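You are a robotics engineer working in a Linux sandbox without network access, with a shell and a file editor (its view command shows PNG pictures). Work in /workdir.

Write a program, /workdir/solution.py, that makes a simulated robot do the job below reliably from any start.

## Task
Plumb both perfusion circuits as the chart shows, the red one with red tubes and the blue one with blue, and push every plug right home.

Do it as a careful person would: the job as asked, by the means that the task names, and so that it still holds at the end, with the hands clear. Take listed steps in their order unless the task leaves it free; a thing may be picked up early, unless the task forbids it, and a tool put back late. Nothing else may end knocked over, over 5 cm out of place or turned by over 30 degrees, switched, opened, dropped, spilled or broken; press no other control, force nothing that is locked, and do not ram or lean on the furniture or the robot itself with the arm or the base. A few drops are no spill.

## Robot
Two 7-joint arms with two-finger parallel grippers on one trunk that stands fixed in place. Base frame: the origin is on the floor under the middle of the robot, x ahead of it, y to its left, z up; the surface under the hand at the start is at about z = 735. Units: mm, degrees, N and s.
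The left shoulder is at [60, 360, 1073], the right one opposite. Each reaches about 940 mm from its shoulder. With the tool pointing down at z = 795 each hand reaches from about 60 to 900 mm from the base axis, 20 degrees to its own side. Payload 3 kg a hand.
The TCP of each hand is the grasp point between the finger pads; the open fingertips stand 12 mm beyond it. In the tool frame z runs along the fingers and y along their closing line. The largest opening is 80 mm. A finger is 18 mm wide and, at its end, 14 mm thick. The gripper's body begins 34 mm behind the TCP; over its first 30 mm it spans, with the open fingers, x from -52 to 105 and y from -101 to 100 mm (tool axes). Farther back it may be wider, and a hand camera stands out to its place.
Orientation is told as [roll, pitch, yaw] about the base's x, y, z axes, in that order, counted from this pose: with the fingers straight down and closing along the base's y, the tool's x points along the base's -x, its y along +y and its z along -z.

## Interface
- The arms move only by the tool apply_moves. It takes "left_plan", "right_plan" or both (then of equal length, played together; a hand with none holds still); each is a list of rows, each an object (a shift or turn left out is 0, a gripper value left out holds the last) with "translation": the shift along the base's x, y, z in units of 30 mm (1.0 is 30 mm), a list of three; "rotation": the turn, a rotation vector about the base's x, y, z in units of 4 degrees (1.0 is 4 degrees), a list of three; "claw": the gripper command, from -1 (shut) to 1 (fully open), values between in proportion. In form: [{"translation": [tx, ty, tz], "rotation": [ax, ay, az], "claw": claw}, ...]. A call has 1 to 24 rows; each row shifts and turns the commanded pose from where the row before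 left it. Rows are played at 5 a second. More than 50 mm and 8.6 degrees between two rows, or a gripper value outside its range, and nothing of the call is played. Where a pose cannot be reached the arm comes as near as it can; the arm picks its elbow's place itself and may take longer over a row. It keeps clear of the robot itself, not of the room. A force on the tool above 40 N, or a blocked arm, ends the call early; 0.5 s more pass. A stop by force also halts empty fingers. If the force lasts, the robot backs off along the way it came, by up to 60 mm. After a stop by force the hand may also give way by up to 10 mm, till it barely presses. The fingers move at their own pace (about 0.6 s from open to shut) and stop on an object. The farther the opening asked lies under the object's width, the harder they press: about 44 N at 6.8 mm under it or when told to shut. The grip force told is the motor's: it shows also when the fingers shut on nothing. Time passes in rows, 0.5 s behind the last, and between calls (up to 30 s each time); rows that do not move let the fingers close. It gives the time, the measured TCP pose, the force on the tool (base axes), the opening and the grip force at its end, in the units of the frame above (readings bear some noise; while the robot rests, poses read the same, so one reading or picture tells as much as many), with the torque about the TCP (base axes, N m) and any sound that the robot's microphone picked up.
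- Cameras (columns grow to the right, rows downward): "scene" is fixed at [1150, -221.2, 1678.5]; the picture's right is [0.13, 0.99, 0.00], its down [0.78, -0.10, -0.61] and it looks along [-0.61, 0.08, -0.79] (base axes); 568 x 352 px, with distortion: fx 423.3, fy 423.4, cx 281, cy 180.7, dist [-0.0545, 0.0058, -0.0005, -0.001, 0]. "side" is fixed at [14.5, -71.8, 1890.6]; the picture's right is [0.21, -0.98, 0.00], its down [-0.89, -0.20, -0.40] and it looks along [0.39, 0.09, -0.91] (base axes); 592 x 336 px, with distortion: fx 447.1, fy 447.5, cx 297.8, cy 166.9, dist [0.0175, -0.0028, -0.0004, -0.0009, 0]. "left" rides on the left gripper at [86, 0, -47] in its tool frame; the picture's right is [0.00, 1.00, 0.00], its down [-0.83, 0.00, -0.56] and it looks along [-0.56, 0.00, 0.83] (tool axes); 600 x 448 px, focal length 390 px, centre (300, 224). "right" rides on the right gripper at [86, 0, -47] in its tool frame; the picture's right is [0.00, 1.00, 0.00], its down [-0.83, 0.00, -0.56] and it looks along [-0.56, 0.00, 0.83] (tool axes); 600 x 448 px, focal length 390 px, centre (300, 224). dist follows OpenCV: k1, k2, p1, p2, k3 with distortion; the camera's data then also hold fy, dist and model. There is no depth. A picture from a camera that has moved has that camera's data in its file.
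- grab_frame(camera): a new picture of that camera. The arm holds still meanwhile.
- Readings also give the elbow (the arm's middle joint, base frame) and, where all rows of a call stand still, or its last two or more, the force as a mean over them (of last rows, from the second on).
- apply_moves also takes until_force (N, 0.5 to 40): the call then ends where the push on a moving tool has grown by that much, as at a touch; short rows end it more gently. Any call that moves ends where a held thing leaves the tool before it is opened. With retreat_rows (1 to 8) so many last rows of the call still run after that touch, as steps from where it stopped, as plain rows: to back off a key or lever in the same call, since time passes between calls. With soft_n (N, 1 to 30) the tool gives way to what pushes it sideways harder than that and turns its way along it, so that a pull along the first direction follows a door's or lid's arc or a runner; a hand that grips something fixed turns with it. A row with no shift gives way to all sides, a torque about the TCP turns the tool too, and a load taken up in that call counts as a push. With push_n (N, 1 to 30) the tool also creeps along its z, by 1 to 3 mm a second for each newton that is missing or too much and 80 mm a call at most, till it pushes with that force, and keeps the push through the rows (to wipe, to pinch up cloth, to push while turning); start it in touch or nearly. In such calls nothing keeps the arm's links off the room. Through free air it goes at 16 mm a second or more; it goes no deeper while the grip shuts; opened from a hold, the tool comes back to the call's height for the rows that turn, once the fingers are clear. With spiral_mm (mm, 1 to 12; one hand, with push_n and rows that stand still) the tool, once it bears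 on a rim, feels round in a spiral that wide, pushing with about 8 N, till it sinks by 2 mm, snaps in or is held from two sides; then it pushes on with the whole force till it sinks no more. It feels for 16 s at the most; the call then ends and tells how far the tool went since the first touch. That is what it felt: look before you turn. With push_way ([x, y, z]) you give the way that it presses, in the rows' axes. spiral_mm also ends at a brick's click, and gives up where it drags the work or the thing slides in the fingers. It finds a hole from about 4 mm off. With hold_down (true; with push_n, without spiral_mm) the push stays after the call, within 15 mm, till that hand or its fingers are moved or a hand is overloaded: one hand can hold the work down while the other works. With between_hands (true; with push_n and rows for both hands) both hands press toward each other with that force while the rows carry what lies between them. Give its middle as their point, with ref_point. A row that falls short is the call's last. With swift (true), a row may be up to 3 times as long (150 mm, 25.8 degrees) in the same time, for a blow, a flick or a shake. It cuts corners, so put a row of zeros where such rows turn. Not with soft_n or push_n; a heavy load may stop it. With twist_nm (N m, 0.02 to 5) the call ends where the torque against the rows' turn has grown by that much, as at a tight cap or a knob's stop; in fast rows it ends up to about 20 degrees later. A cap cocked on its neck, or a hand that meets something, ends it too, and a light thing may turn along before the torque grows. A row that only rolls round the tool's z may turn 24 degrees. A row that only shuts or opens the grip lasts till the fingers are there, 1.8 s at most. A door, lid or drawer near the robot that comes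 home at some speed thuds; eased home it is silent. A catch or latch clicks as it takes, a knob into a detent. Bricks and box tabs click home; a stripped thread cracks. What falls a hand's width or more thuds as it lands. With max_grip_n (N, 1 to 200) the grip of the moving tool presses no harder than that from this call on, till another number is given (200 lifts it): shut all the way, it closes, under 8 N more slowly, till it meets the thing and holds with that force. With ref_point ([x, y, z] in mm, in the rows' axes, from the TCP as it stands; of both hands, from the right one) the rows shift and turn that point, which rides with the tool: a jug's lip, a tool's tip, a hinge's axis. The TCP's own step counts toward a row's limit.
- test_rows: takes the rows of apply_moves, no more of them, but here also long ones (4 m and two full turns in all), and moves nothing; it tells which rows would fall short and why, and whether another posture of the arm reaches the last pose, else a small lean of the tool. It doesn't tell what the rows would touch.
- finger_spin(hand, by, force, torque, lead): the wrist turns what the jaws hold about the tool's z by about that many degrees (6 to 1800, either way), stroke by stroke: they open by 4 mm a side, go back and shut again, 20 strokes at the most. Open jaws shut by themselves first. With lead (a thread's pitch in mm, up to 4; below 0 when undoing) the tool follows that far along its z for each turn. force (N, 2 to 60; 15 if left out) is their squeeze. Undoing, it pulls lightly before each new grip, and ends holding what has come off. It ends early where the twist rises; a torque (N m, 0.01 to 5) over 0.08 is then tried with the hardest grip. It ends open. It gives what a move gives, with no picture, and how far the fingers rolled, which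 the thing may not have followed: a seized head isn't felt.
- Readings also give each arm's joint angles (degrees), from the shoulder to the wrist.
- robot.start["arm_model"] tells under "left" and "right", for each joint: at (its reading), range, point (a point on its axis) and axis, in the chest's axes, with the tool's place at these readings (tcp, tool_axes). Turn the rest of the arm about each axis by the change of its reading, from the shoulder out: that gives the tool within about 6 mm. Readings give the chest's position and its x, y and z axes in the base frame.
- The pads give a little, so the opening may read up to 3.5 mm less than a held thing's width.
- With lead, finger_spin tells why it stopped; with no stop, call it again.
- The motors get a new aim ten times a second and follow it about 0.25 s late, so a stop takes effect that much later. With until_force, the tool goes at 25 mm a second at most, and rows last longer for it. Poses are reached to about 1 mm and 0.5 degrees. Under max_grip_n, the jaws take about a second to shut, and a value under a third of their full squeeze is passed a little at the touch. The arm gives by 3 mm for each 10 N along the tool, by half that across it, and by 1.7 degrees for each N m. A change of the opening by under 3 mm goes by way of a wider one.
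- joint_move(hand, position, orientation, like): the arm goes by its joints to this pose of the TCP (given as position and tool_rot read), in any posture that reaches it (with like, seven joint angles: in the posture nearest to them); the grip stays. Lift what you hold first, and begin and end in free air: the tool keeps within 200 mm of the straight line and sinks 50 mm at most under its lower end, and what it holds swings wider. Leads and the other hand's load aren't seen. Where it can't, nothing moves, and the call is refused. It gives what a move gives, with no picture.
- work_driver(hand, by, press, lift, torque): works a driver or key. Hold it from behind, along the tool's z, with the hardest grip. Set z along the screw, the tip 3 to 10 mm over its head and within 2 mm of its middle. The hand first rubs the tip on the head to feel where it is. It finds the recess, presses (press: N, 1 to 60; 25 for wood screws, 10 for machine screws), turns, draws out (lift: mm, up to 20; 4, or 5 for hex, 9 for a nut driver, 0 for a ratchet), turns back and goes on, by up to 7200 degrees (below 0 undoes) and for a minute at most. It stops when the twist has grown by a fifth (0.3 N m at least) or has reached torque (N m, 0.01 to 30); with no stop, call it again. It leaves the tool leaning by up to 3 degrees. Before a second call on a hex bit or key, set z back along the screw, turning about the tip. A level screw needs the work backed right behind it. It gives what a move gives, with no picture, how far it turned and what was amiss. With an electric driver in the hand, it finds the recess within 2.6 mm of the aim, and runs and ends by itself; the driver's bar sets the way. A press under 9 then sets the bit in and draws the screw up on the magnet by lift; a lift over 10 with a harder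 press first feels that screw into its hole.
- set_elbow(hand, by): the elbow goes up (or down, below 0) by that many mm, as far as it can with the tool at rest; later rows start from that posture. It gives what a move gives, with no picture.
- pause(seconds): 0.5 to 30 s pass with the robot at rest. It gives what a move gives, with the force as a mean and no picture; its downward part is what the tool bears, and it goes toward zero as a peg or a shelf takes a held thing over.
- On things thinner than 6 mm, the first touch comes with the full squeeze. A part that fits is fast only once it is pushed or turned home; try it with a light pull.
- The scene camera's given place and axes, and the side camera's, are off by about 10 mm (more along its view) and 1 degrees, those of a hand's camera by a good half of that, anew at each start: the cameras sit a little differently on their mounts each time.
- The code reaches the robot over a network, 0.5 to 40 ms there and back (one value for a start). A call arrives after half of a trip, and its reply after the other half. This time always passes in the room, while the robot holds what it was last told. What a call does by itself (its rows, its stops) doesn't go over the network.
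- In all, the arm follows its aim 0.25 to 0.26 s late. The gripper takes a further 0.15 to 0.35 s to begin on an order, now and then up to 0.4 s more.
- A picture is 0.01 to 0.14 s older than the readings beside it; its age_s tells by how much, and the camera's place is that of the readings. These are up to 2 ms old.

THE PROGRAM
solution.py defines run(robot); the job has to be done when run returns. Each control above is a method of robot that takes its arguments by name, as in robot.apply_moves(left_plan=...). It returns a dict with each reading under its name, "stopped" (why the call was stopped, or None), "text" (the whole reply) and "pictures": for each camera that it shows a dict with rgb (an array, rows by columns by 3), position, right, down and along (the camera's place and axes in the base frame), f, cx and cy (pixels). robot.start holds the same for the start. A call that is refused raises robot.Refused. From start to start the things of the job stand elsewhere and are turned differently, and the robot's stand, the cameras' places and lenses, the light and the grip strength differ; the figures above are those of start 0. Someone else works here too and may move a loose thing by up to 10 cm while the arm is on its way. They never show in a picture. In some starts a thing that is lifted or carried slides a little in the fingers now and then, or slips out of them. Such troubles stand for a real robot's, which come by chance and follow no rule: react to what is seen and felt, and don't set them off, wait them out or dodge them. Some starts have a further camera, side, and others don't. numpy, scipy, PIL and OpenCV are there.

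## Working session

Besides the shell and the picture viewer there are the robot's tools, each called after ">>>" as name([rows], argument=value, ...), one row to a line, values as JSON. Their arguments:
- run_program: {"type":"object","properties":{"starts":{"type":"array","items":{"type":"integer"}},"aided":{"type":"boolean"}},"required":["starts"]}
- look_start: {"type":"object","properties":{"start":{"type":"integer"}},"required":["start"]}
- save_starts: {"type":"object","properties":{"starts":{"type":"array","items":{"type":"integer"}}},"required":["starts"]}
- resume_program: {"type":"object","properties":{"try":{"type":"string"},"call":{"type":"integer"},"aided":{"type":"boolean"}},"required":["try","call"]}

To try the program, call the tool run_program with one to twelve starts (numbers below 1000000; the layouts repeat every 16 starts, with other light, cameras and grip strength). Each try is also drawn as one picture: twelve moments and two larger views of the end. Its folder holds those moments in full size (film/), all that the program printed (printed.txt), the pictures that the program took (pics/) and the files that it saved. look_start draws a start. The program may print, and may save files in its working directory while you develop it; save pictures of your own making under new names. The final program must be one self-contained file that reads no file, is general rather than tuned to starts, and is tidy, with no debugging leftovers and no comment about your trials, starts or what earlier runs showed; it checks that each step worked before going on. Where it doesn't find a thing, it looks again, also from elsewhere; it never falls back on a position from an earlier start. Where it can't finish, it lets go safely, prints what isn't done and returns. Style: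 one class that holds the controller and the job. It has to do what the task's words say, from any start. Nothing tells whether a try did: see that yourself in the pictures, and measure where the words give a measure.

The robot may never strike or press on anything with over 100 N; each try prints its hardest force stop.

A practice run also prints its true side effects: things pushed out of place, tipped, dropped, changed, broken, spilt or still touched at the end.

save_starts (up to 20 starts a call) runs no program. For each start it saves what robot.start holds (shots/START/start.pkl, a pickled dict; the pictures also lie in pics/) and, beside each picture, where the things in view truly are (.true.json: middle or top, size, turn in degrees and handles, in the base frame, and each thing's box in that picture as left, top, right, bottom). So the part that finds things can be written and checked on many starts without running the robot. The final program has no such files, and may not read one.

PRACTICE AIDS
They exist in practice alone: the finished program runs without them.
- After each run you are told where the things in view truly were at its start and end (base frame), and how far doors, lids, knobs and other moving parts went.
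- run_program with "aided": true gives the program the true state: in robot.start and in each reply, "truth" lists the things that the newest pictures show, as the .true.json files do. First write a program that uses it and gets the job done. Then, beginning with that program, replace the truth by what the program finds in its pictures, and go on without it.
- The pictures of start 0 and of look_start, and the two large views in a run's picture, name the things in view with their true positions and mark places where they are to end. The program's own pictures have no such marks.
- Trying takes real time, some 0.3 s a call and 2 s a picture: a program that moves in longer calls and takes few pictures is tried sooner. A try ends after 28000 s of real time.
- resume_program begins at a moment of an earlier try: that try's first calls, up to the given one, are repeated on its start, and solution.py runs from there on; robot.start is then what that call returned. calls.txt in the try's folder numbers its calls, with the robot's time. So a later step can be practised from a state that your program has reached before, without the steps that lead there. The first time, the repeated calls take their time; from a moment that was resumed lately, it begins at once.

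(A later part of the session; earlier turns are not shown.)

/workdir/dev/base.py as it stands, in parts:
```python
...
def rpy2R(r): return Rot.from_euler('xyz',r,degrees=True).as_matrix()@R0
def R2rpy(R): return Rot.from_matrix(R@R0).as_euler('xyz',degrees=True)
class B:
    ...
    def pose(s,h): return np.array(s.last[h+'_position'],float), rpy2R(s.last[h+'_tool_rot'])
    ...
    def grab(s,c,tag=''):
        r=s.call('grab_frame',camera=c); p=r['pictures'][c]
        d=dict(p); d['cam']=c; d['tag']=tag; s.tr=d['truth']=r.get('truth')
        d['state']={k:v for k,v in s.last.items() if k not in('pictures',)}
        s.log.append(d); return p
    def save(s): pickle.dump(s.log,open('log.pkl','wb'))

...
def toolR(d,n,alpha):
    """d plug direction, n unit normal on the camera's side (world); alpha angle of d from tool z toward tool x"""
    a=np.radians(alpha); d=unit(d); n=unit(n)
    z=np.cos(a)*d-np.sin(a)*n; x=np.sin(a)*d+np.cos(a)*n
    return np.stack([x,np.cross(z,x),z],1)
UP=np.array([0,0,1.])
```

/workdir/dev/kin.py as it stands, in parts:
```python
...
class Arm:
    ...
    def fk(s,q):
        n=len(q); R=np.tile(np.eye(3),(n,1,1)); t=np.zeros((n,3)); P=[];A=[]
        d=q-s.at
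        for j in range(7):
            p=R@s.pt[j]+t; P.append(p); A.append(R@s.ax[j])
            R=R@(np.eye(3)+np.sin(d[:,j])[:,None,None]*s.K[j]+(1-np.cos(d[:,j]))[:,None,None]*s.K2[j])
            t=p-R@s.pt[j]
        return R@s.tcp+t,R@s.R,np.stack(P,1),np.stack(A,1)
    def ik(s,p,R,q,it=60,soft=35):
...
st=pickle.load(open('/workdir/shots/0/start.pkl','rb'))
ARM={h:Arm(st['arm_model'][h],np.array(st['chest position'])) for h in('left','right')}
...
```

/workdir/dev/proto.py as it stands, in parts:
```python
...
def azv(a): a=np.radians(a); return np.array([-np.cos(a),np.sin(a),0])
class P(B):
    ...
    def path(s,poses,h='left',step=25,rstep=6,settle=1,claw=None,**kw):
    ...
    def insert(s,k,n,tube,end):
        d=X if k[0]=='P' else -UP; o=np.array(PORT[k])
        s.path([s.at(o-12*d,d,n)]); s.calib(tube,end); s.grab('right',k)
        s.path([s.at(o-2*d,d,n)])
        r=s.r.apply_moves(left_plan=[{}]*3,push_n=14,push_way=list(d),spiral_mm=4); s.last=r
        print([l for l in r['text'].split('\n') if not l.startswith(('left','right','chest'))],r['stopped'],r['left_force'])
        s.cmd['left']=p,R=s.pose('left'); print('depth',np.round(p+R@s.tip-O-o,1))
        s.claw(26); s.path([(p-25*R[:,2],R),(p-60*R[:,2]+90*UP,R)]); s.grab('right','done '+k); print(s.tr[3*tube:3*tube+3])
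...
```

View /workdir/v/m.png

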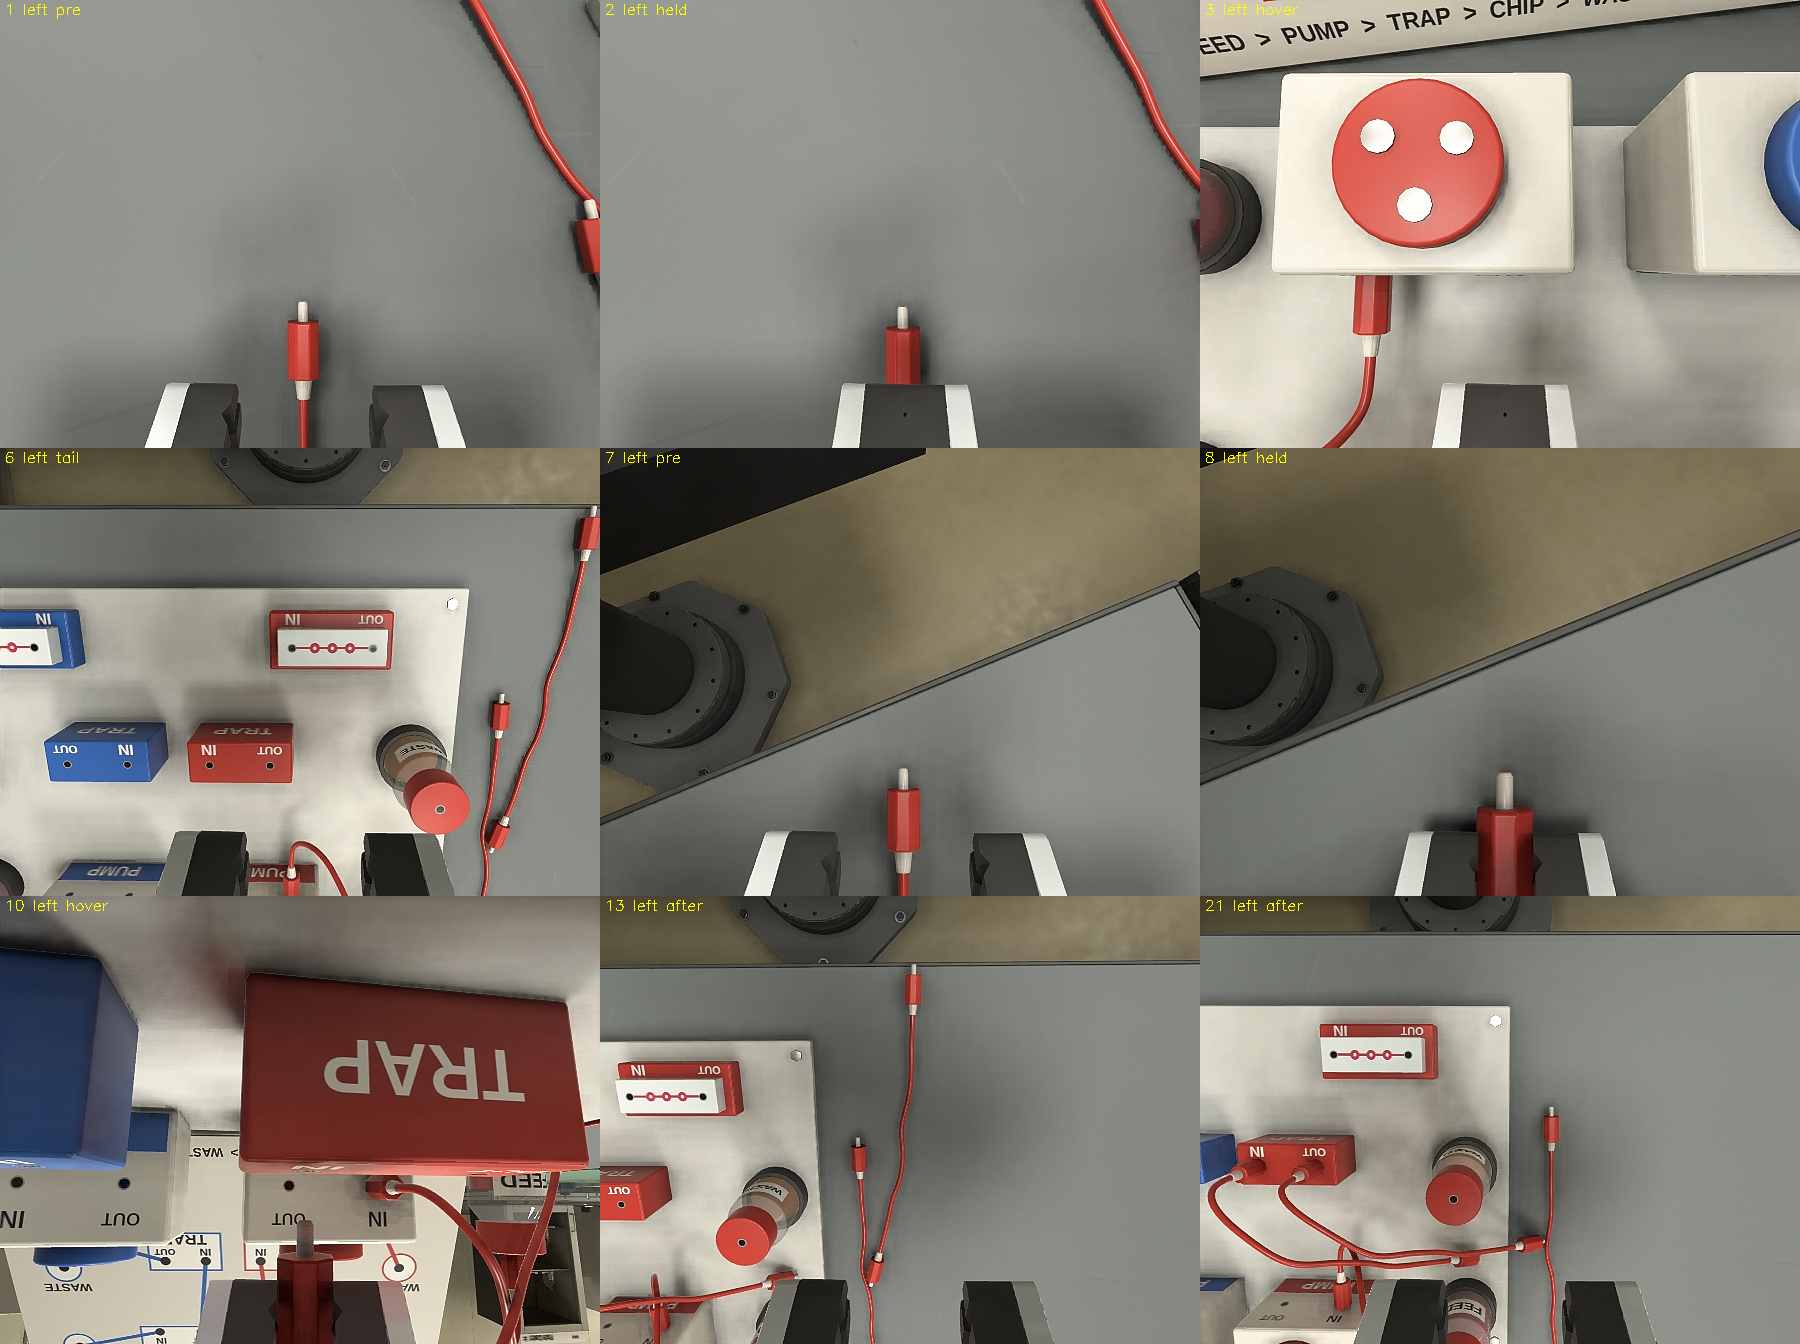

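```bash
cd /workdir; cat dev/base.py dev/proto.py > solution.py; sed -n '/^class Arm/,/^st=/p' dev/kin.py | grep -v '^st=' >> solution.py; cat >> solution.py <<'EOF'
def run(robot):
    b=P(robot); st=robot.start; rng=np.random.default_rng(1)
    A={h:Arm(st['arm_model'][h],np.array(st['chest position'])) for h in('left','right')}
    def jm(h,p,R,q=None):
        a=A[h]
        if q is None:
            q0=(a.at+rng.normal(size=(40,7))*[.5,.3,.5,.2,.6,.3,1.6]).clip(a.lo,a.hi)
            q,m=a.ik(np.array(p,float),R[None],q0); E=a.fk(q)[2][:,3]
            q=q[np.argmax(np.minimum(m,35)+E[:,2]/10-np.degrees(np.abs(q[:,[0,2]]).sum(1))/10)]
        t=time.time(); t0=b.last['time']
        try: r=b.last=robot.joint_move(hand=h,position=list(map(float,p)),orientation=list(R2rpy(R)),like=list(np.degrees(q)))
        except robot.Refused as e: print('REFUSED',e); return
        print('jm real %.1f sim %.1f'%(time.time()-t,r['time']-t0),'err',np.round(b.pose(h)[0]-p,1),np.round(np.degrees(Rot.from_matrix(b.pose(h)[1]@R.T).as_rotvec()),1),'want',np.round(np.degrees(q)),'got',np.round(r[h+'_joint angles']),r['stopped'],[l for l in r['text'].split('\n') if not l.startswith(('left','right','chest','time'))])
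        b.cmd[h]=(np.array(p,float),R)
    jm('right',[300,-480,1120],rpy2R([0,0,0]))
    jm('left',[380,300,1120],rpy2R([0,0,0]))
    b.path([b.cmd['left']],settle=2)
    jm('left',[450,250,950],rpy2R([0,0,-170]))
    jm('left',[450,250,900],rpy2R([0,0,-150]))
    jm('left',[450,250,830],rpy2R([0,-45,0]))
    jm('left',[450,250,950],rpy2R([0,-45,0]))
    r=robot.test_rows(left_plan=[{'translation':[5,0,0]},{'rotation':[0,0,20]},{'rotation':[0,0,20]},{'translation':[20,0,0]}]); print(r)
    r=robot.test_rows(left_plan=[{'translation':[2,0,0]}]); print(r)
    data=[]
    for i in range(24):
        p=np.array([rng.uniform(330,620),rng.uniform(-80,400),rng.uniform(930,1000)]); R=rpy2R([0,rng.uniform(-45,45),rng.uniform(-200,60)])
        if i%2==0:
            jm('left',p,R); continue
        p0,Ra=b.cmd['left']; q0=b.last['left_joint angles']
        w=Rot.from_matrix(R@Ra.T).as_rotvec(); w*=min(1,2.0/np.linalg.norm(w)); R=Rot.from_rotvec(w).as_matrix()@Ra
        for f in(.25,.5,.75,1):
            pp,RR=p0+f*(p-p0),Rot.from_rotvec(w*f).as_matrix()@Ra
            pa,Rb=b.cmd['left']; qa=b.last['left_joint angles']
            b.path([(pp,RR)],step=40,rstep=8); data.append((pa,Rb,qa,pp,RR,b.last['left_joint angles'],b.pose('left')))
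    pickle.dump(data,open('ik.pkl','wb'))
EOF
```

```text
(no output)
```

>>> run_program(starts=[0], aided=true)

```text
start 0: the program ran to its end; ended at 132 s after 69 calls; force stops 0; side effects: none; picture: runs/009_start0/film.png
truly, at the start (base frame, mm): red tube middle [598.0, 164.0, 739.0]; red plug middle [468.0, 158.0, 741.0], turned -88.0 degrees; red plug middle [729.0, 173.0, 741.0], turned -86.0 degrees; red tube middle [458.0, 194.0, 739.0]; red plug middle [328.0, 205.0, 741.0], turned -91.0 degrees; red plug middle [586.0, 169.0, 741.0], turned -104.0 degrees; red tube middle [551.0, 248.0, 739.0]; red plug middle [420.0, 254.0, 741.0], turned -97.0 degrees; red plug middle [680.0, 260.0, 741.0], turned -79.0 degrees; red tube middle [474.0, 347.0, 739.0]; red plug middle [353.0, 398.0, 741.0], turned -113.0 degrees; red plug middle [595.0, 297.0, 741.0], turned -113.0 degrees; blue tube middle [448.0, -388.0, 739.0]; blue plug middle [318.0, -384.0, 741.0], turned -87.0 degrees; blue plug middle [578.0, -406.0, 741.0], turned -100.0 degrees; blue tube middle [552.0, -399.0, 739.0]
truly, at the end (base frame, mm): red tube middle [598.0, 164.0, 739.0]; red plug middle [468.0, 158.0, 741.0], turned -88.0 degrees; red plug middle [729.0, 173.0, 741.0], turned -86.0 degrees; red tube middle [458.0, 194.0, 739.0]; red plug middle [328.0, 205.0, 741.0], turned -91.0 degrees; red plug middle [586.0, 169.0, 741.0], turned -104.0 degrees; red tube middle [551.0, 248.0, 739.0]; red plug middle [420.0, 254.0, 741.0], turned -97.0 degrees; red plug middle [680.0, 260.0, 741.0], turned -79.0 degrees; red tube middle [474.0, 347.0, 739.0]; red plug middle [353.0, 398.0, 741.0], turned -113.0 degrees; red plug middle [595.0, 297.0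, 741.0], turned -113.0 degrees; blue tube middle [448.0, -388.0, 739.0]; blue plug middle [318.0, -384.0, 741.0], turned -87.0 degrees; blue plug middle [578.0, -406.0, 741.0], turned -100.0 degrees; blue tube middle [552.0, -399.0, 739.0]
  3.  89. -31.  67. -59.] got [ 38.  35.   3.  89. -31.  67. -59.] None []
left 98.3 err [-0.6  0.2 -0.1] F [-0.5, 1.0, 0.7] w 79.9 [ 35  27   1 101 -27  70 -50] 
left 99.6 err [-1.9 -0.8  0.8] F [0.0, 0.6, -0.3] w 79.9 [ 30  20  -3 110 -23  72 -42] 
left 100.9 err [-1.9  0.7  1.7] F [-0.2, 1.0, -0.2] w 79.9 [ 26  14  -7 117 -20  74 -35] 
left 102.3 err [-1.   0.8 -0.7] F [0.5, 0.3, 0.3] w 79.9 [ 20  12 -12 120 -18  76 -30] 
jm real 2.4 sim 1.4 err [-0.4  0.2  0.4] [-0.3 -0.1  0. ] want [  0.  -5.   7. 139. -22.  84. -24.] got [  2.  -5.   5. 139. -22.  84. -24.] None []
left 105.1 err [-0.7  1.1  0.5] F [-0.7, -0.1, 0.1] w 79.9 [  5 -10   8 142 -10  80 -10] 
left 106.4 err [0.2 0.6 0.1] F [-1.2, -0.6, 0.6] w 79.9 [  9 -15  12 147   1  72   5] 
left 107.7 err [0.9 0.9 1.2] F [0.2, 0.1, 0.0] w 79.9 [ 11 -20  19 151  11  63  20] 
left 109.1 err [-0.3  0.2  1.6] F [0.1, 0.4, 0.8] w 79.9 [ 14 -22  27 153  17  51  39] 
jm real 5.3 sim 4.9 err [ 0.1 -0.5  0.1] [ 0.   0.3 -0. ] want [   3.  -22.    1.  161.    4.   43. -133.] got [   6.  -22.   -2.  161.    3.   44. -132.] None []
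left 114.9 err [ 0.2 -0.6  0.6] F [-0.5, 0.4, -0.5] w 79.9 [   3  -22    1  160   -1   43 -123] 
left 115.8 err [-0.4 -1.3  0.9] F [-0.6, -0.1, -0.3] w 79.9 [   0  -23    4  158   -6   42 -114] 
left 116.8 err [0.  0.  0.9] F [0.2, 0.2, 0.7] w 79.9 [  -3  -22    8  156  -10   43 -105] 
left 117.7 err [-0.6  0.6 -0.7] F [0.4, 0.1, 0.1] w 79.9 [ -7 -22  13 154 -14  44 -97] 
jm real 2.6 sim 2.3 err [-0.3 -0.1  0.4] [-0.   0.   0.1] want [ 43. -15.   2. 146.  -7.  50. -66.] got [ 42. -15.   2. 147.  -7.  50. -66.] None []
left 121.1 err [-0.5  0.8 -0.9] F [0.5, -0.4, -0.1] w 79.9 [ 42 -15  -5 148   1  48 -84] 
left 122.3 err [-0.7  1.2 -0.1] F [0.5, 1.1, 0.9] w 79.9 [  42  -14  -12  147    9   50 -102] 
left 123.4 err [-0.1 -0.2  0.2] F [0.2, -0.1, -0.2] w 79.9 [  41  -10  -19  142   17   55 -119] 
left 124.5 err [ 0.4  0.3 -0.3] F [0.0, -0.2, 0.2] w 79.9 [  39   -4  -25  136   23   64 -134] 
jm real 2.6 sim 2.6 err [ 0.  -0.3 -0.6] [ 0.  -0.1  0.2] want [ 37.  16.  -0. 118. -35.  54. -61.] got [ 38.  16.  -1. 118. -35.  54. -61.] None []
left 128.4 err [-0.4 -0.3  0.1] F [-0.1, 0.0, -0.3] w 79.9 [ 33  10  -2 124 -26  51 -57] 
left 129.8 err [-0.2 -1.1  0.6] F [0.5, 0.3, -0.4] w 79.9 [ 29   4  -4 130 -16  48 -55] 
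left 131.1 err [ 0.4 -0.2  0.1] F [0.6, -0.4, 1.1] w 79.9 [ 25  -1  -7 134  -7  46 -54] 
left 132.4 err [-0.5  0.2 -0.4] F [0.3, -0.4, -0.5] w 79.9 [ 21  -5 -11 138   3  45 -54]
```

```bash
cd /workdir; cut -c1-900 runs/009_start0/printed.txt | head -42
```

```text
jm real 2.0 sim 2.3 err [-0.5 -0.3  0.3] [ 0.  -0.1  0. ] want [-19. -55.  -6. 156.  -5.  79. -21.] got [-18. -56.  -6. 156.  -5.  79. -21.] None []
jm real 1.9 sim 2.2 err [0.4 0.5 0.2] [-0.1 -0.1 -0. ] want [  3. -43.   7. 150.   5.  73.   6.] got [  3. -43.   6. 150.   4.  73.   6.] None []
left 5.6 err [0.7 0.3 0.2] F [0.0, -0.4, -0.1] w 79.9 [  3 -43   6 150   4  73   6] 
jm real 4.4 sim 4.7 err [ 0.1 -0.6 -0.1] [ 0.1 -0.1 -0.1] want [  15.  -13.    1.  153.    0.   40. -154.] got [  16.  -13.   -1.  153.   -0.   40. -154.] None []
jm real 1.2 sim 1.3 err [ 0.4 -0.5 -0.1] [ 0.1 -0.   0.1] want [  14.   -6.    2.  155.    0.   31. -134.] got [  14.   -6.    2.  155.    0.   30. -134.] None []
jm real 5.3 sim 4.5 err [-0.5 -0.1 -0.2] [ 0.1 -0.  -0. ] want [  31.    7.  -13.  155. -155.   27. -189.] got [  31.    7.  -13.  155. -155.   27. -189.] None []
jm real 5.7 sim 7.6 err [-0.4 -0.4  0.2] [ 0.1 -0.1  0. ] want [-45. -37.  83. 156. 138.   8. -88.] got [-45. -40.  84. 157. 134.  10. -83.] None []
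{'stopped': None, 'text': 'left hand would fall short: row 3, 4 (row 3: joint 2, 7 at its end (1 is at the shoulder); short by 2.0 mm and 7.0 degrees; no clear posture reaches the last pose from here)', 'left hand would fall short': 'row 3, 4 (row 3: joint 2, 7 at its end (1 is at the shoulder); short by 2.0 mm and 7.0 degrees; no clear posture reaches the last pose from here)', 'truth': [{'name': 'red tube', 'centre': [598.0, 164.0, 739.0], 'corners': [[708.0, 171.0, 741.0], [708.0, 171.0, 741.0], [489.0, 159.0, 741.0], [489.0, 159.0, 741.0]], 'top_z': 741.0}, {'name': 'red plug', 'centre': [468.0, 158.0, 741.0], 'size': [13.0, 13.0, 30.0], 'yaw': -88.0, 'tilt': 90, 'foot_top_z': [735.0, 748.0]}, {'name': 'red plug', 'centre': [729.0, 173.0, 741.0], 'size': [13.0, 13.0, 30.0], 'yaw': -86.0, 'tilt': 90, 'foot_top_z': [735.0, 748.0]}, {'name': 'red tube', 'centre': [458.0, 194.0, 739.0], 
{'stopped': None, 'text': 'every row is in reach', 'every row is in reach': '', 'truth': [{'name': 'red tube', 'centre': [598.0, 164.0, 739.0], 'corners': [[708.0, 171.0, 741.0], [708.0, 171.0, 741.0], [489.0, 159.0, 741.0], [489.0, 159.0, 741.0]], 'top_z': 741.0}, {'name': 'red plug', 'centre': [468.0, 158.0, 741.0], 'size': [13.0, 13.0, 30.0], 'yaw': -88.0, 'tilt': 90, 'foot_top_z': [735.0, 748.0]}, {'name': 'red plug', 'centre': [729.0, 173.0, 741.0], 'size': [13.0, 13.0, 30.0], 'yaw': -86.0, 'tilt': 90, 'foot_top_z': [735.0, 748.0]}, {'name': 'red tube', 'centre': [458.0, 194.0, 739.0], 'corners': [[566.0, 174.0, 741.0], [349.0, 205.0, 741.0], [349.0, 205.0, 741.0], [566.0, 174.0, 741.0]], 'top_z': 741.0}, {'name': 'red plug', 'centre': [328.0, 205.0, 741.0], 'size': [13.0, 13.0, 30.0], 'yaw': -91.0, 'tilt': 90, 'foot_top_z': [735.0, 748.0]}, {'name': 'red plug', 'centre': [586.0, 16
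jm real 4.0 sim 5.4 err [ 0.2  0.1 -0.1] [-0.2 -0.  -0.1] want [ 25.  -8.   4. 154. -55.  19. -93.] got [ 22.  -8.   6. 154. -54.  19. -93.] None []
left 30.6 err [-0.3 -0.5  0.1] F [0.0, 0.2, 0.2] w 79.9 [ 27  -1  14 142 -45  44 -69] 
left 32.1 err [-0.5 -0.  -0.3] F [-0.2, 0.5, 0.1] w 79.9 [ 31  10  16 126 -35  67 -48] 
left 33.7 err [ 0.  -0.1  0.7] F [-0.6, 0.3, 0.3] w 79.9 [ 34  22  16 108 -24  84 -28] 
left 35.2 err [-0.5 -1.  -0.1] F [-1.1, -0.1, -0.7] w 79.9 [ 37  31  11  93 -10  96  -7] 
jm real 2.3 sim 2.7 err [-0.2  0.5 -0.1] [-0.1  0.1 -0.1] want [  4. -27.   3. 158.  -3.  51. -73.] got [  5. -27.   2. 158.  -4.  51. -73.] None []
left 39.3 err [-0.5 -0.8  0.8] F [-0.1, 0.7, 0.0] w 79.9 [  6 -14  14 144   0  58 -40] 
left 40.6 err [-0.7  2.2 -0.2] F [0.1, 0.7, 0.3] w 79.9 [  9   1  20 128   2  65  -9] 
left 41.9 err [-1.1  1.5 -1.2] F [-0.4, 0.6, -0.2] w 79.9 [ 14  17  21 109   4  72  20] 
left 43.3 err [-1.1  1.   0.9] F [-1.1, -0.6, 0.1] w 79.9 [22 32 20 88  7 78 47] 
jm real 3.7 sim 5.0 err [0.1 0.5 0.4] [ 0. -0. -0.] want [  -2.   -5.   -1.  142.    4.   45. -131.] got [  -5.   -5.    2.  142.    4.   45. -131.] None []
left 49.9 err [-0.4 -0.3  0. ] F [0.1, 0.3, -0.3] w 79.9 [  -3  -10    3  152   21   34 -114] 
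left 51.4 err [ 1.1  0.  -0.3] F [0.4, -0.9, 0.7] w 79.9 [   6  -15    3  160   41   19 -100] 
left 52.9 err [1.4 0.4 0.8] F [0.0, -0.2, -0.6] w 79.9 [  23  -14    1  162   82    0 -101] 
left 54.6 err [ 1.  -0.1  1.3] F [0.1, 0.1, -0.3] w 79.9 [ -30  -16   58  151  161   -2 -143] 
jm real 3.9 sim 4.7 err [-0.3  0.2 -0.1] [-0.   0.2  0. ] want [ 23.   6.   5. 127.  18.  83.  22.] got [ 17.   7.  11. 127.  18.  83.  22.] None []
left 60.6 err [0.5 0.4 0.5] F [-0.6, -0.4, 0.0] w 79.9 [ 18   1  12 131  13  74   9] 
left 62.0 err [0.7 0.5 0.5] F [-0.4, 0.0, -0.4] w 79.9 [ 18  -5  13 137  10  62  -6] 
left 63.3 err [0.3 0.4 0.4] F [0.0, -0.6, 0.8] w 79.9 [ 25 -11   6 145   9  48 -22] 
left 64.6 err [ 0.5 -0.2  0.2] F [0.8, 1.3, 0.0] w 79.9 [ 28 -14   3 152  14  32 -43] 
jm real 3.6 sim 3.7 err [0.4 0.5 0.1] [-0.1  0.2  0.1] want [   3.   -5.    2.  147.   -8.   20. -163.] got [   4.   -5.    0.  146.   -8.   20. -163.] None []
left 69.9 err [-0.2 -0.5 -0.7] F [-0.1, -0.2, 0.2] w 79.9 [   6   -2    1  140    7   31 -148] 
left 71.4 err [-0.3 -0.1 -1.4] F [-0.2, 0.6, 0.4] w 79.9 [   7    0    2  135   22   37 -132] 
left 73.0 err [-0.9 -0.2  0.1] F [-0.3, -0.8, -0.5] w 79.9 [   7    2    2  133   38   39 -117] 
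left 74.5 err [-0.3 -0.4  0.9] F [-0.5, 1.1, 0.3] w 79.9 [   8    3    4  133   55   36 -102] 
jm real 3.3 sim 2.4 err [-0.2 -0.5 -0.4] [-0.1 -0.   0.1] want [ 40.  18.   1. 107. -10.  67. -35.] got [ 39.  18.   2. 107. -11.  67. -34.] None []
left 78.5 err [-1.   0.7  0.6] F [-0.3, 0.1, -0.3] w 79.9 [ 38  10  -2 119 -13  55 -10] 
left 80.0 err [-0.7  0.9 -0.8] F [0.5, 0.2, 0.8] w 79.9 [ 37   4  -6 128 -20  45  18] 
left 81.6 err [-0.3 -0.9 -1. ] F [0.5, 0.4, 0.0] w 79.9 [ 35   1 -10 134 -31  38  49] 
left 83.1 err [-0.9 -1.5 -0.7] F [-0.2, 0.1, 0.8] w 79.9 [ 32   0 -12 136 -43  37  82] 
jm real 2.3 sim 2.1 err [ 0.1 -0.4  0.2] [-0.   0.2  0.1] want [ 25.  10.   0. 119.   0.  51.  31.] got [ 25.  10.   0. 119.   0.  52.  31.] None []
left 86.8 err [-0.5 -0.4 -1.1] F [-0.1, 0.1, -0.6] w 79.9 [ 29  12  -1 116  -1  53  63] 
left 88.3 err [-0.1 -0.3 -0.3] F [0.4, -0.1, -0.1] w 79.9 [ 33  15  -3 111  -1  56  94] 
```

```bash
cd /workdir; cat > dev/ikfit.py <<'EOF'
import sys; sys.path.insert(0,'dev')
from kin import *
D=pickle.load(open('runs/009_start0/ik.pkl','rb')); a=ARM['left']
for pa,Ra,qa,pb,Rb,qb,_ in D:
    q=np.radians([qa]); w=Rot.from_matrix(Rb@Ra.T).as_rotvec()
    for f in np.linspace(0,1,8)[1:]:
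        q,m=a.ik(pa+f*(pb-pa),(Rot.from_rotvec(w*f).as_matrix()@Ra)[None],q,it=5)
    print(np.round(qa).astype(int),np.round(qb).astype(int),'diff',np.round(np.array(qb)-np.degrees(q[0])).astype(int))
EOF
python3 dev/ikfit.py
```

```text
[ 22  -8   6 154 -54  19 -93] [ 27  -1  14 142 -45  44 -69] diff [0 0 0 0 0 0 0]
[ 27  -1  14 142 -45  44 -69] [ 31  10  16 126 -35  67 -48] diff [0 0 0 0 0 0 0]
[ 31  10  16 126 -35  67 -48] [ 34  22  16 108 -24  84 -28] diff [0 0 0 0 0 0 0]
[ 34  22  16 108 -24  84 -28] [ 37  31  11  93 -10  96  -7] diff [ 2  0 -2  0  1  0 -1]
[  5 -27   2 158  -4  51 -73] [  6 -14  14 144   0  58 -40] diff [0 0 0 0 0 0 0]
[  6 -14  14 144   0  58 -40] [  9   1  20 128   2  65  -9] diff [0 0 0 0 0 0 0]
[  9   1  20 128   2  65  -9] [ 14  17  21 109   4  72  20] diff [0 0 0 0 0 0 0]
[ 14  17  21 109   4  72  20] [22 32 20 88  7 78 47] diff [0 0 0 0 0 0 0]
[  -5   -5    2  142    4   45 -131] [  -3  -10    3  152   21   34 -114] diff [0 0 0 0 0 0 0]
[  -3  -10    3  152   21   34 -114] [   6  -15    3  160   41   19 -100] diff [ 3  0 -3  0 -2  0  1]
[   6  -15    3  160   41   19 -100] [  23  -14    1  162   82    0 -101] diff [ 1  0 -1  0  1  0 -1]
[  23  -14    1  162   82    0 -101] [ -30  -16   58  151  161   -2 -143] diff [ 0  0  1  0 -3  0  5]
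[ 17   7  11 127  18  83  22] [ 18   1  12 131  13  74   9] diff [0 0 0 0 0 0 0]
[ 18   1  12 131  13  74   9] [ 18  -5  13 137  10  62  -6] diff [0 0 0 0 0 0 0]
[ 18  -5  13 137  10  62  -6] [ 25 -11   6 145   9  48 -22] diff [ 5  0 -5  0 -1  0  1]
[ 25 -11   6 145   9  48 -22] [ 28 -14   3 152  14  32 -43] diff [0 0 0 0 0 0 0]
[   4   -5    0  146   -8   20 -163] [   6   -2    1  140    7   31 -148] diff [0 0 0 0 0 0 0]
[   6   -2    1  140    7   31 -148] [   7    0    2  135   22   37 -132] diff [0 0 0 0 0 0 0]
[   7    0    2  135   22   37 -132] [   7    2    2  133   38   39 -117] diff [0 0 0 0 0 0 0]
[   7    2    2  133   38   39 -117] [   8    3    4  133   55   36 -102] diff [0 0 0 0 0 0 1]
[ 39  18   2 107 -11  67 -34] [ 38  10  -2 119 -13  55 -10] diff [0 0 0 0 0 0 0]
[ 38  10  -2 119 -13  55 -10] [ 37   4  -6 128 -20  45  18] diff [0 0 0 0 0 0 0]
[ 37   4  -6 128 -20  45  18] [ 35   1 -10 134 -31  38  49] diff [0 0 0 0 0 0 0]
[ 35   1 -10 134 -31  38  49] [ 32   0 -12 136 -43  37  82] diff [0 0 0 0 0 0 0]
[ 25  10   0 119   0  52  31] [ 29  12  -1 116  -1  53  63] diff [0 0 0 0 0 0 0]
[ 29  12  -1 116  -1  53  63] [ 33  15  -3 111  -1  56  94] diff [0 0 0 0 0 0 0]
[ 33  15  -3 111  -1  56  94] [ 55  19 -25 106   8  60 119] diff [ 16   1 -18   0   7   0   0]
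[ 55  19 -25 106   8  60 119] [ 94  69 -90  96  66  92 119] diff [  3  22 -17  -2  21  16   0]
[ 38  35   3  89 -31  67 -59] [ 35  27   1 101 -27  70 -50] diff [0 0 0 0 0 0 0]
[ 35  27   1 101 -27  70 -50] [ 30  20  -3 110 -23  72 -42] diff [0 0 0 0 0 0 0]
[ 30  20  -3 110 -23  72 -42] [ 26  14  -7 117 -20  74 -35] diff [ 0 -1  0  1  0  0  0]
[ 26  14  -7 117 -20  74 -35] [ 20  12 -12 120 -18  76 -30] diff [0 0 0 0 0 0 0]
[  2  -5   5 139 -22  84 -24] [  5 -10   8 142 -10  80 -10] diff [0 0 0 0 0 0 0]
[  5 -10   8 142 -10  80 -10] [  9 -15  12 147   1  72   5] diff [0 0 0 0 0 0 0]
[  9 -15  12 147   1  72   5] [ 11 -20  19 151  11  63  20] diff [-2  0  2  0  1  1 -1]
[ 11 -20  19 151  11  63  20] [ 14 -22  27 153  17  51  39] diff [0 0 0 0 0 0 0]
[   6  -22   -2  161    3   44 -132] [   3  -22    1  160   -1   43 -123] diff [0 0 0 0 0 0 0]
[   3  -22    1  160   -1   43 -123] [   0  -23    4  158   -6   42 -114] diff [0 0 0 0 0 0 0]
[   0  -23    4  158   -6   42 -114] [  -3  -22    8  156  -10   43 -105] diff [0 0 0 0 0 0 0]
[  -3  -22    8  156  -10   43 -105] [ -7 -22  13 154 -14  44 -97] diff [-2  0  1  0  1  0 -1]
[ 42 -15   2 147  -7  50 -66] [ 42 -15  -5 148   1  48 -84] diff [0 0 0 0 0 0 0]
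[ 42 -15  -5 148   1  48 -84] [  42  -14  -12  147    9   50 -102] diff [0 0 0 0 0 0 0]
[  42  -14  -12  147    9   50 -102] [  41  -10  -19  142   17   55 -119] diff [0 0 0 0 0 0 0]
[  41  -10  -19  142   17   55 -119] [  39   -4  -25  136   23   64 -134] diff [0 0 0 0 0 0 0]
[ 38  16  -1 118 -35  54 -61] [ 33  10  -2 124 -26  51 -57] diff [0 0 0 0 0 0 0]
[ 33  10  -2 124 -26  51 -57] [ 29   4  -4 130 -16  48 -55] diff [0 0 0 0 0 0 0]
[ 29   4  -4 130 -16  48 -55] [ 25  -1  -7 134  -7  46 -54] diff [0 0 0 0 0 0 0]
[ 25  -1  -7 134  -7  46 -54] [ 21  -5 -11 138   3  45 -54] diff [0 0 0 0 0 0 0]
```

```bash
cd /workdir; cat dev/base.py dev/proto.py > solution.py; sed -n '/^class Arm/,/^st=/p' dev/kin.py | grep -v '^st=' >> solution.py; cat >> solution.py <<'EOF'
from scipy.ndimage import map_coordinates
def proj(p,P):
    C=np.stack([p['right'],p['down'],p['along']],1); q=(P-p['position'])@C
    n=q[...,:2]/q[...,2:]
    if 'dist' in p:
        k=p['dist']; r2=(n**2).sum(-1,keepdims=True); n=n*(1+k[0]*r2+k[1]*r2**2)
    return n*p['f']+[p['cx'],p['cy']]
def coarse(views):
    pts=[];lab=[]
    for s,l in((1,0),(-1,1)):
        for (u,v,z,r) in[(109,185,88,12),(-21,185,88,12),(122,65,86,15)]:
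            for a in range(6): pts.append((u+r*np.cos(a*1.047),s*(v+r*np.sin(a*1.047)),z)); lab.append(l)
        for u in(-42,-22):
            for v in(22,42,62,82): pts.append((u,s*v,50)); lab.append(l)
        for v in(80,100,120,140,156): pts.append((-134,s*v,21)); lab.append(l)
    pts=np.array(pts,float);lab=np.array(lab); maps=[]
    for p in views:
        im=p['rgb'].astype('f')+8; r,g,b=im.transpose(2,0,1)
        red=np.clip((r-np.maximum(g,b))/r*3-.6,0,1); blue=np.clip((b-r)/b*3-1,0,1)
        maps.append((p,[cv2.GaussianBlur(m,(0,0),2.5) for m in(red,blue)]))
    X=np.stack(np.meshgrid(np.arange(400,750,5),np.arange(-250,200,5),np.arange(-10,11,5)),-1).reshape(-1,3).astype(float)
    c,s=np.cos(np.radians(X[:,2:])),np.sin(np.radians(X[:,2:]))
    P=np.stack([X[:,:1]+c*pts[:,0]-s*pts[:,1],X[:,1:2]+s*pts[:,0]+c*pts[:,1],735+pts[:,2]+0*c],-1); t=0
    for p,m in maps:
        uv=proj(p,P)
        for l in(0,1): t=t+map_coordinates(m[l],[uv[:,lab==l,1],uv[:,lab==l,0]],order=1).mean(1)
    return X[np.argmax(t)]
def run(robot):
    b=P(robot); st=robot.start; rng=np.random.default_rng(1)
    A={h:Arm(st['arm_model'][h],np.array(st['chest position'])) for h in('left','right')}
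    def jm(h,p,R):
        a=A[h]
        q0=(a.at+rng.normal(size=(60,7))*[.4,.3,.4,.2,.4,.3,1.6]).clip(a.lo,a.hi)
        q,m=a.ik(np.array(p,float),R[None],q0,soft=20); E=a.fk(q)[2][:,3]
        i=np.argmax(np.minimum(m,20)*3+E[:,2]/10-np.degrees(np.abs(q[:,[2,4]]).sum(1))/4-1000*(m<0)); q=q[i]
        try: r=b.last=robot.joint_move(hand=h,position=list(map(float,p)),orientation=list(R2rpy(R)),like=list(np.degrees(q)))
        except robot.Refused as e: print('REFUSED',e); return
        b.cmd[h]=(np.array(p,float),R); b.q=(np.round(r[h+'_joint angles']).astype(int),round(m[i]))
    up=[{'translation':[0,0,1.]}]*3
    b.last=robot.apply_moves(left_plan=up,right_plan=up)
    jm('left',[400,300,1130],rpy2R([-20,0,0])); jm('right',[400,-380,1130],rpy2R([20,0,0]))
    V=[b.grab(c,'park') for c in('scene','left','right')]
    x=coarse(V); print('rig',x); O=np.array([x[0],x[1],0])
    for h,sg in(('left',1),('right',-1)):
        def view(t,dist,az,tilt,tag):
            R=toolR(-UP,azv(az)*[1,sg,1],tilt-34); eye=O+np.array(t)*[1,sg,1]-dist*R@[-.56,0,.83]
            jm(h,eye-R@[86,0,-47],R); b.grab(h,tag); b.log[-1]['rig']=x; print(tag,t,az,tilt,b.q,np.round(b.cmd[h][0]))
        view((-20,60,785),330,0,25,'cal')
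        view((10,90,785),260,-30,48,'cal')
        view((-30,100,785),250,90,40,'cal')
        view((-30,100,785),230,160,10,'cal')
        view((-40,310,735),400,0,14,'tubes')
        view((20,360,735),400,45,25,'tubes')
        view((150,330,735),400,100,15,'tubes')
        view((280,0,860),400,10,55,'chart')
        jm(h,[330,x[1]+sg*400,1130],rpy2R([0,0,0]))
    b.save()
EOF
```

```text
(no output)
```

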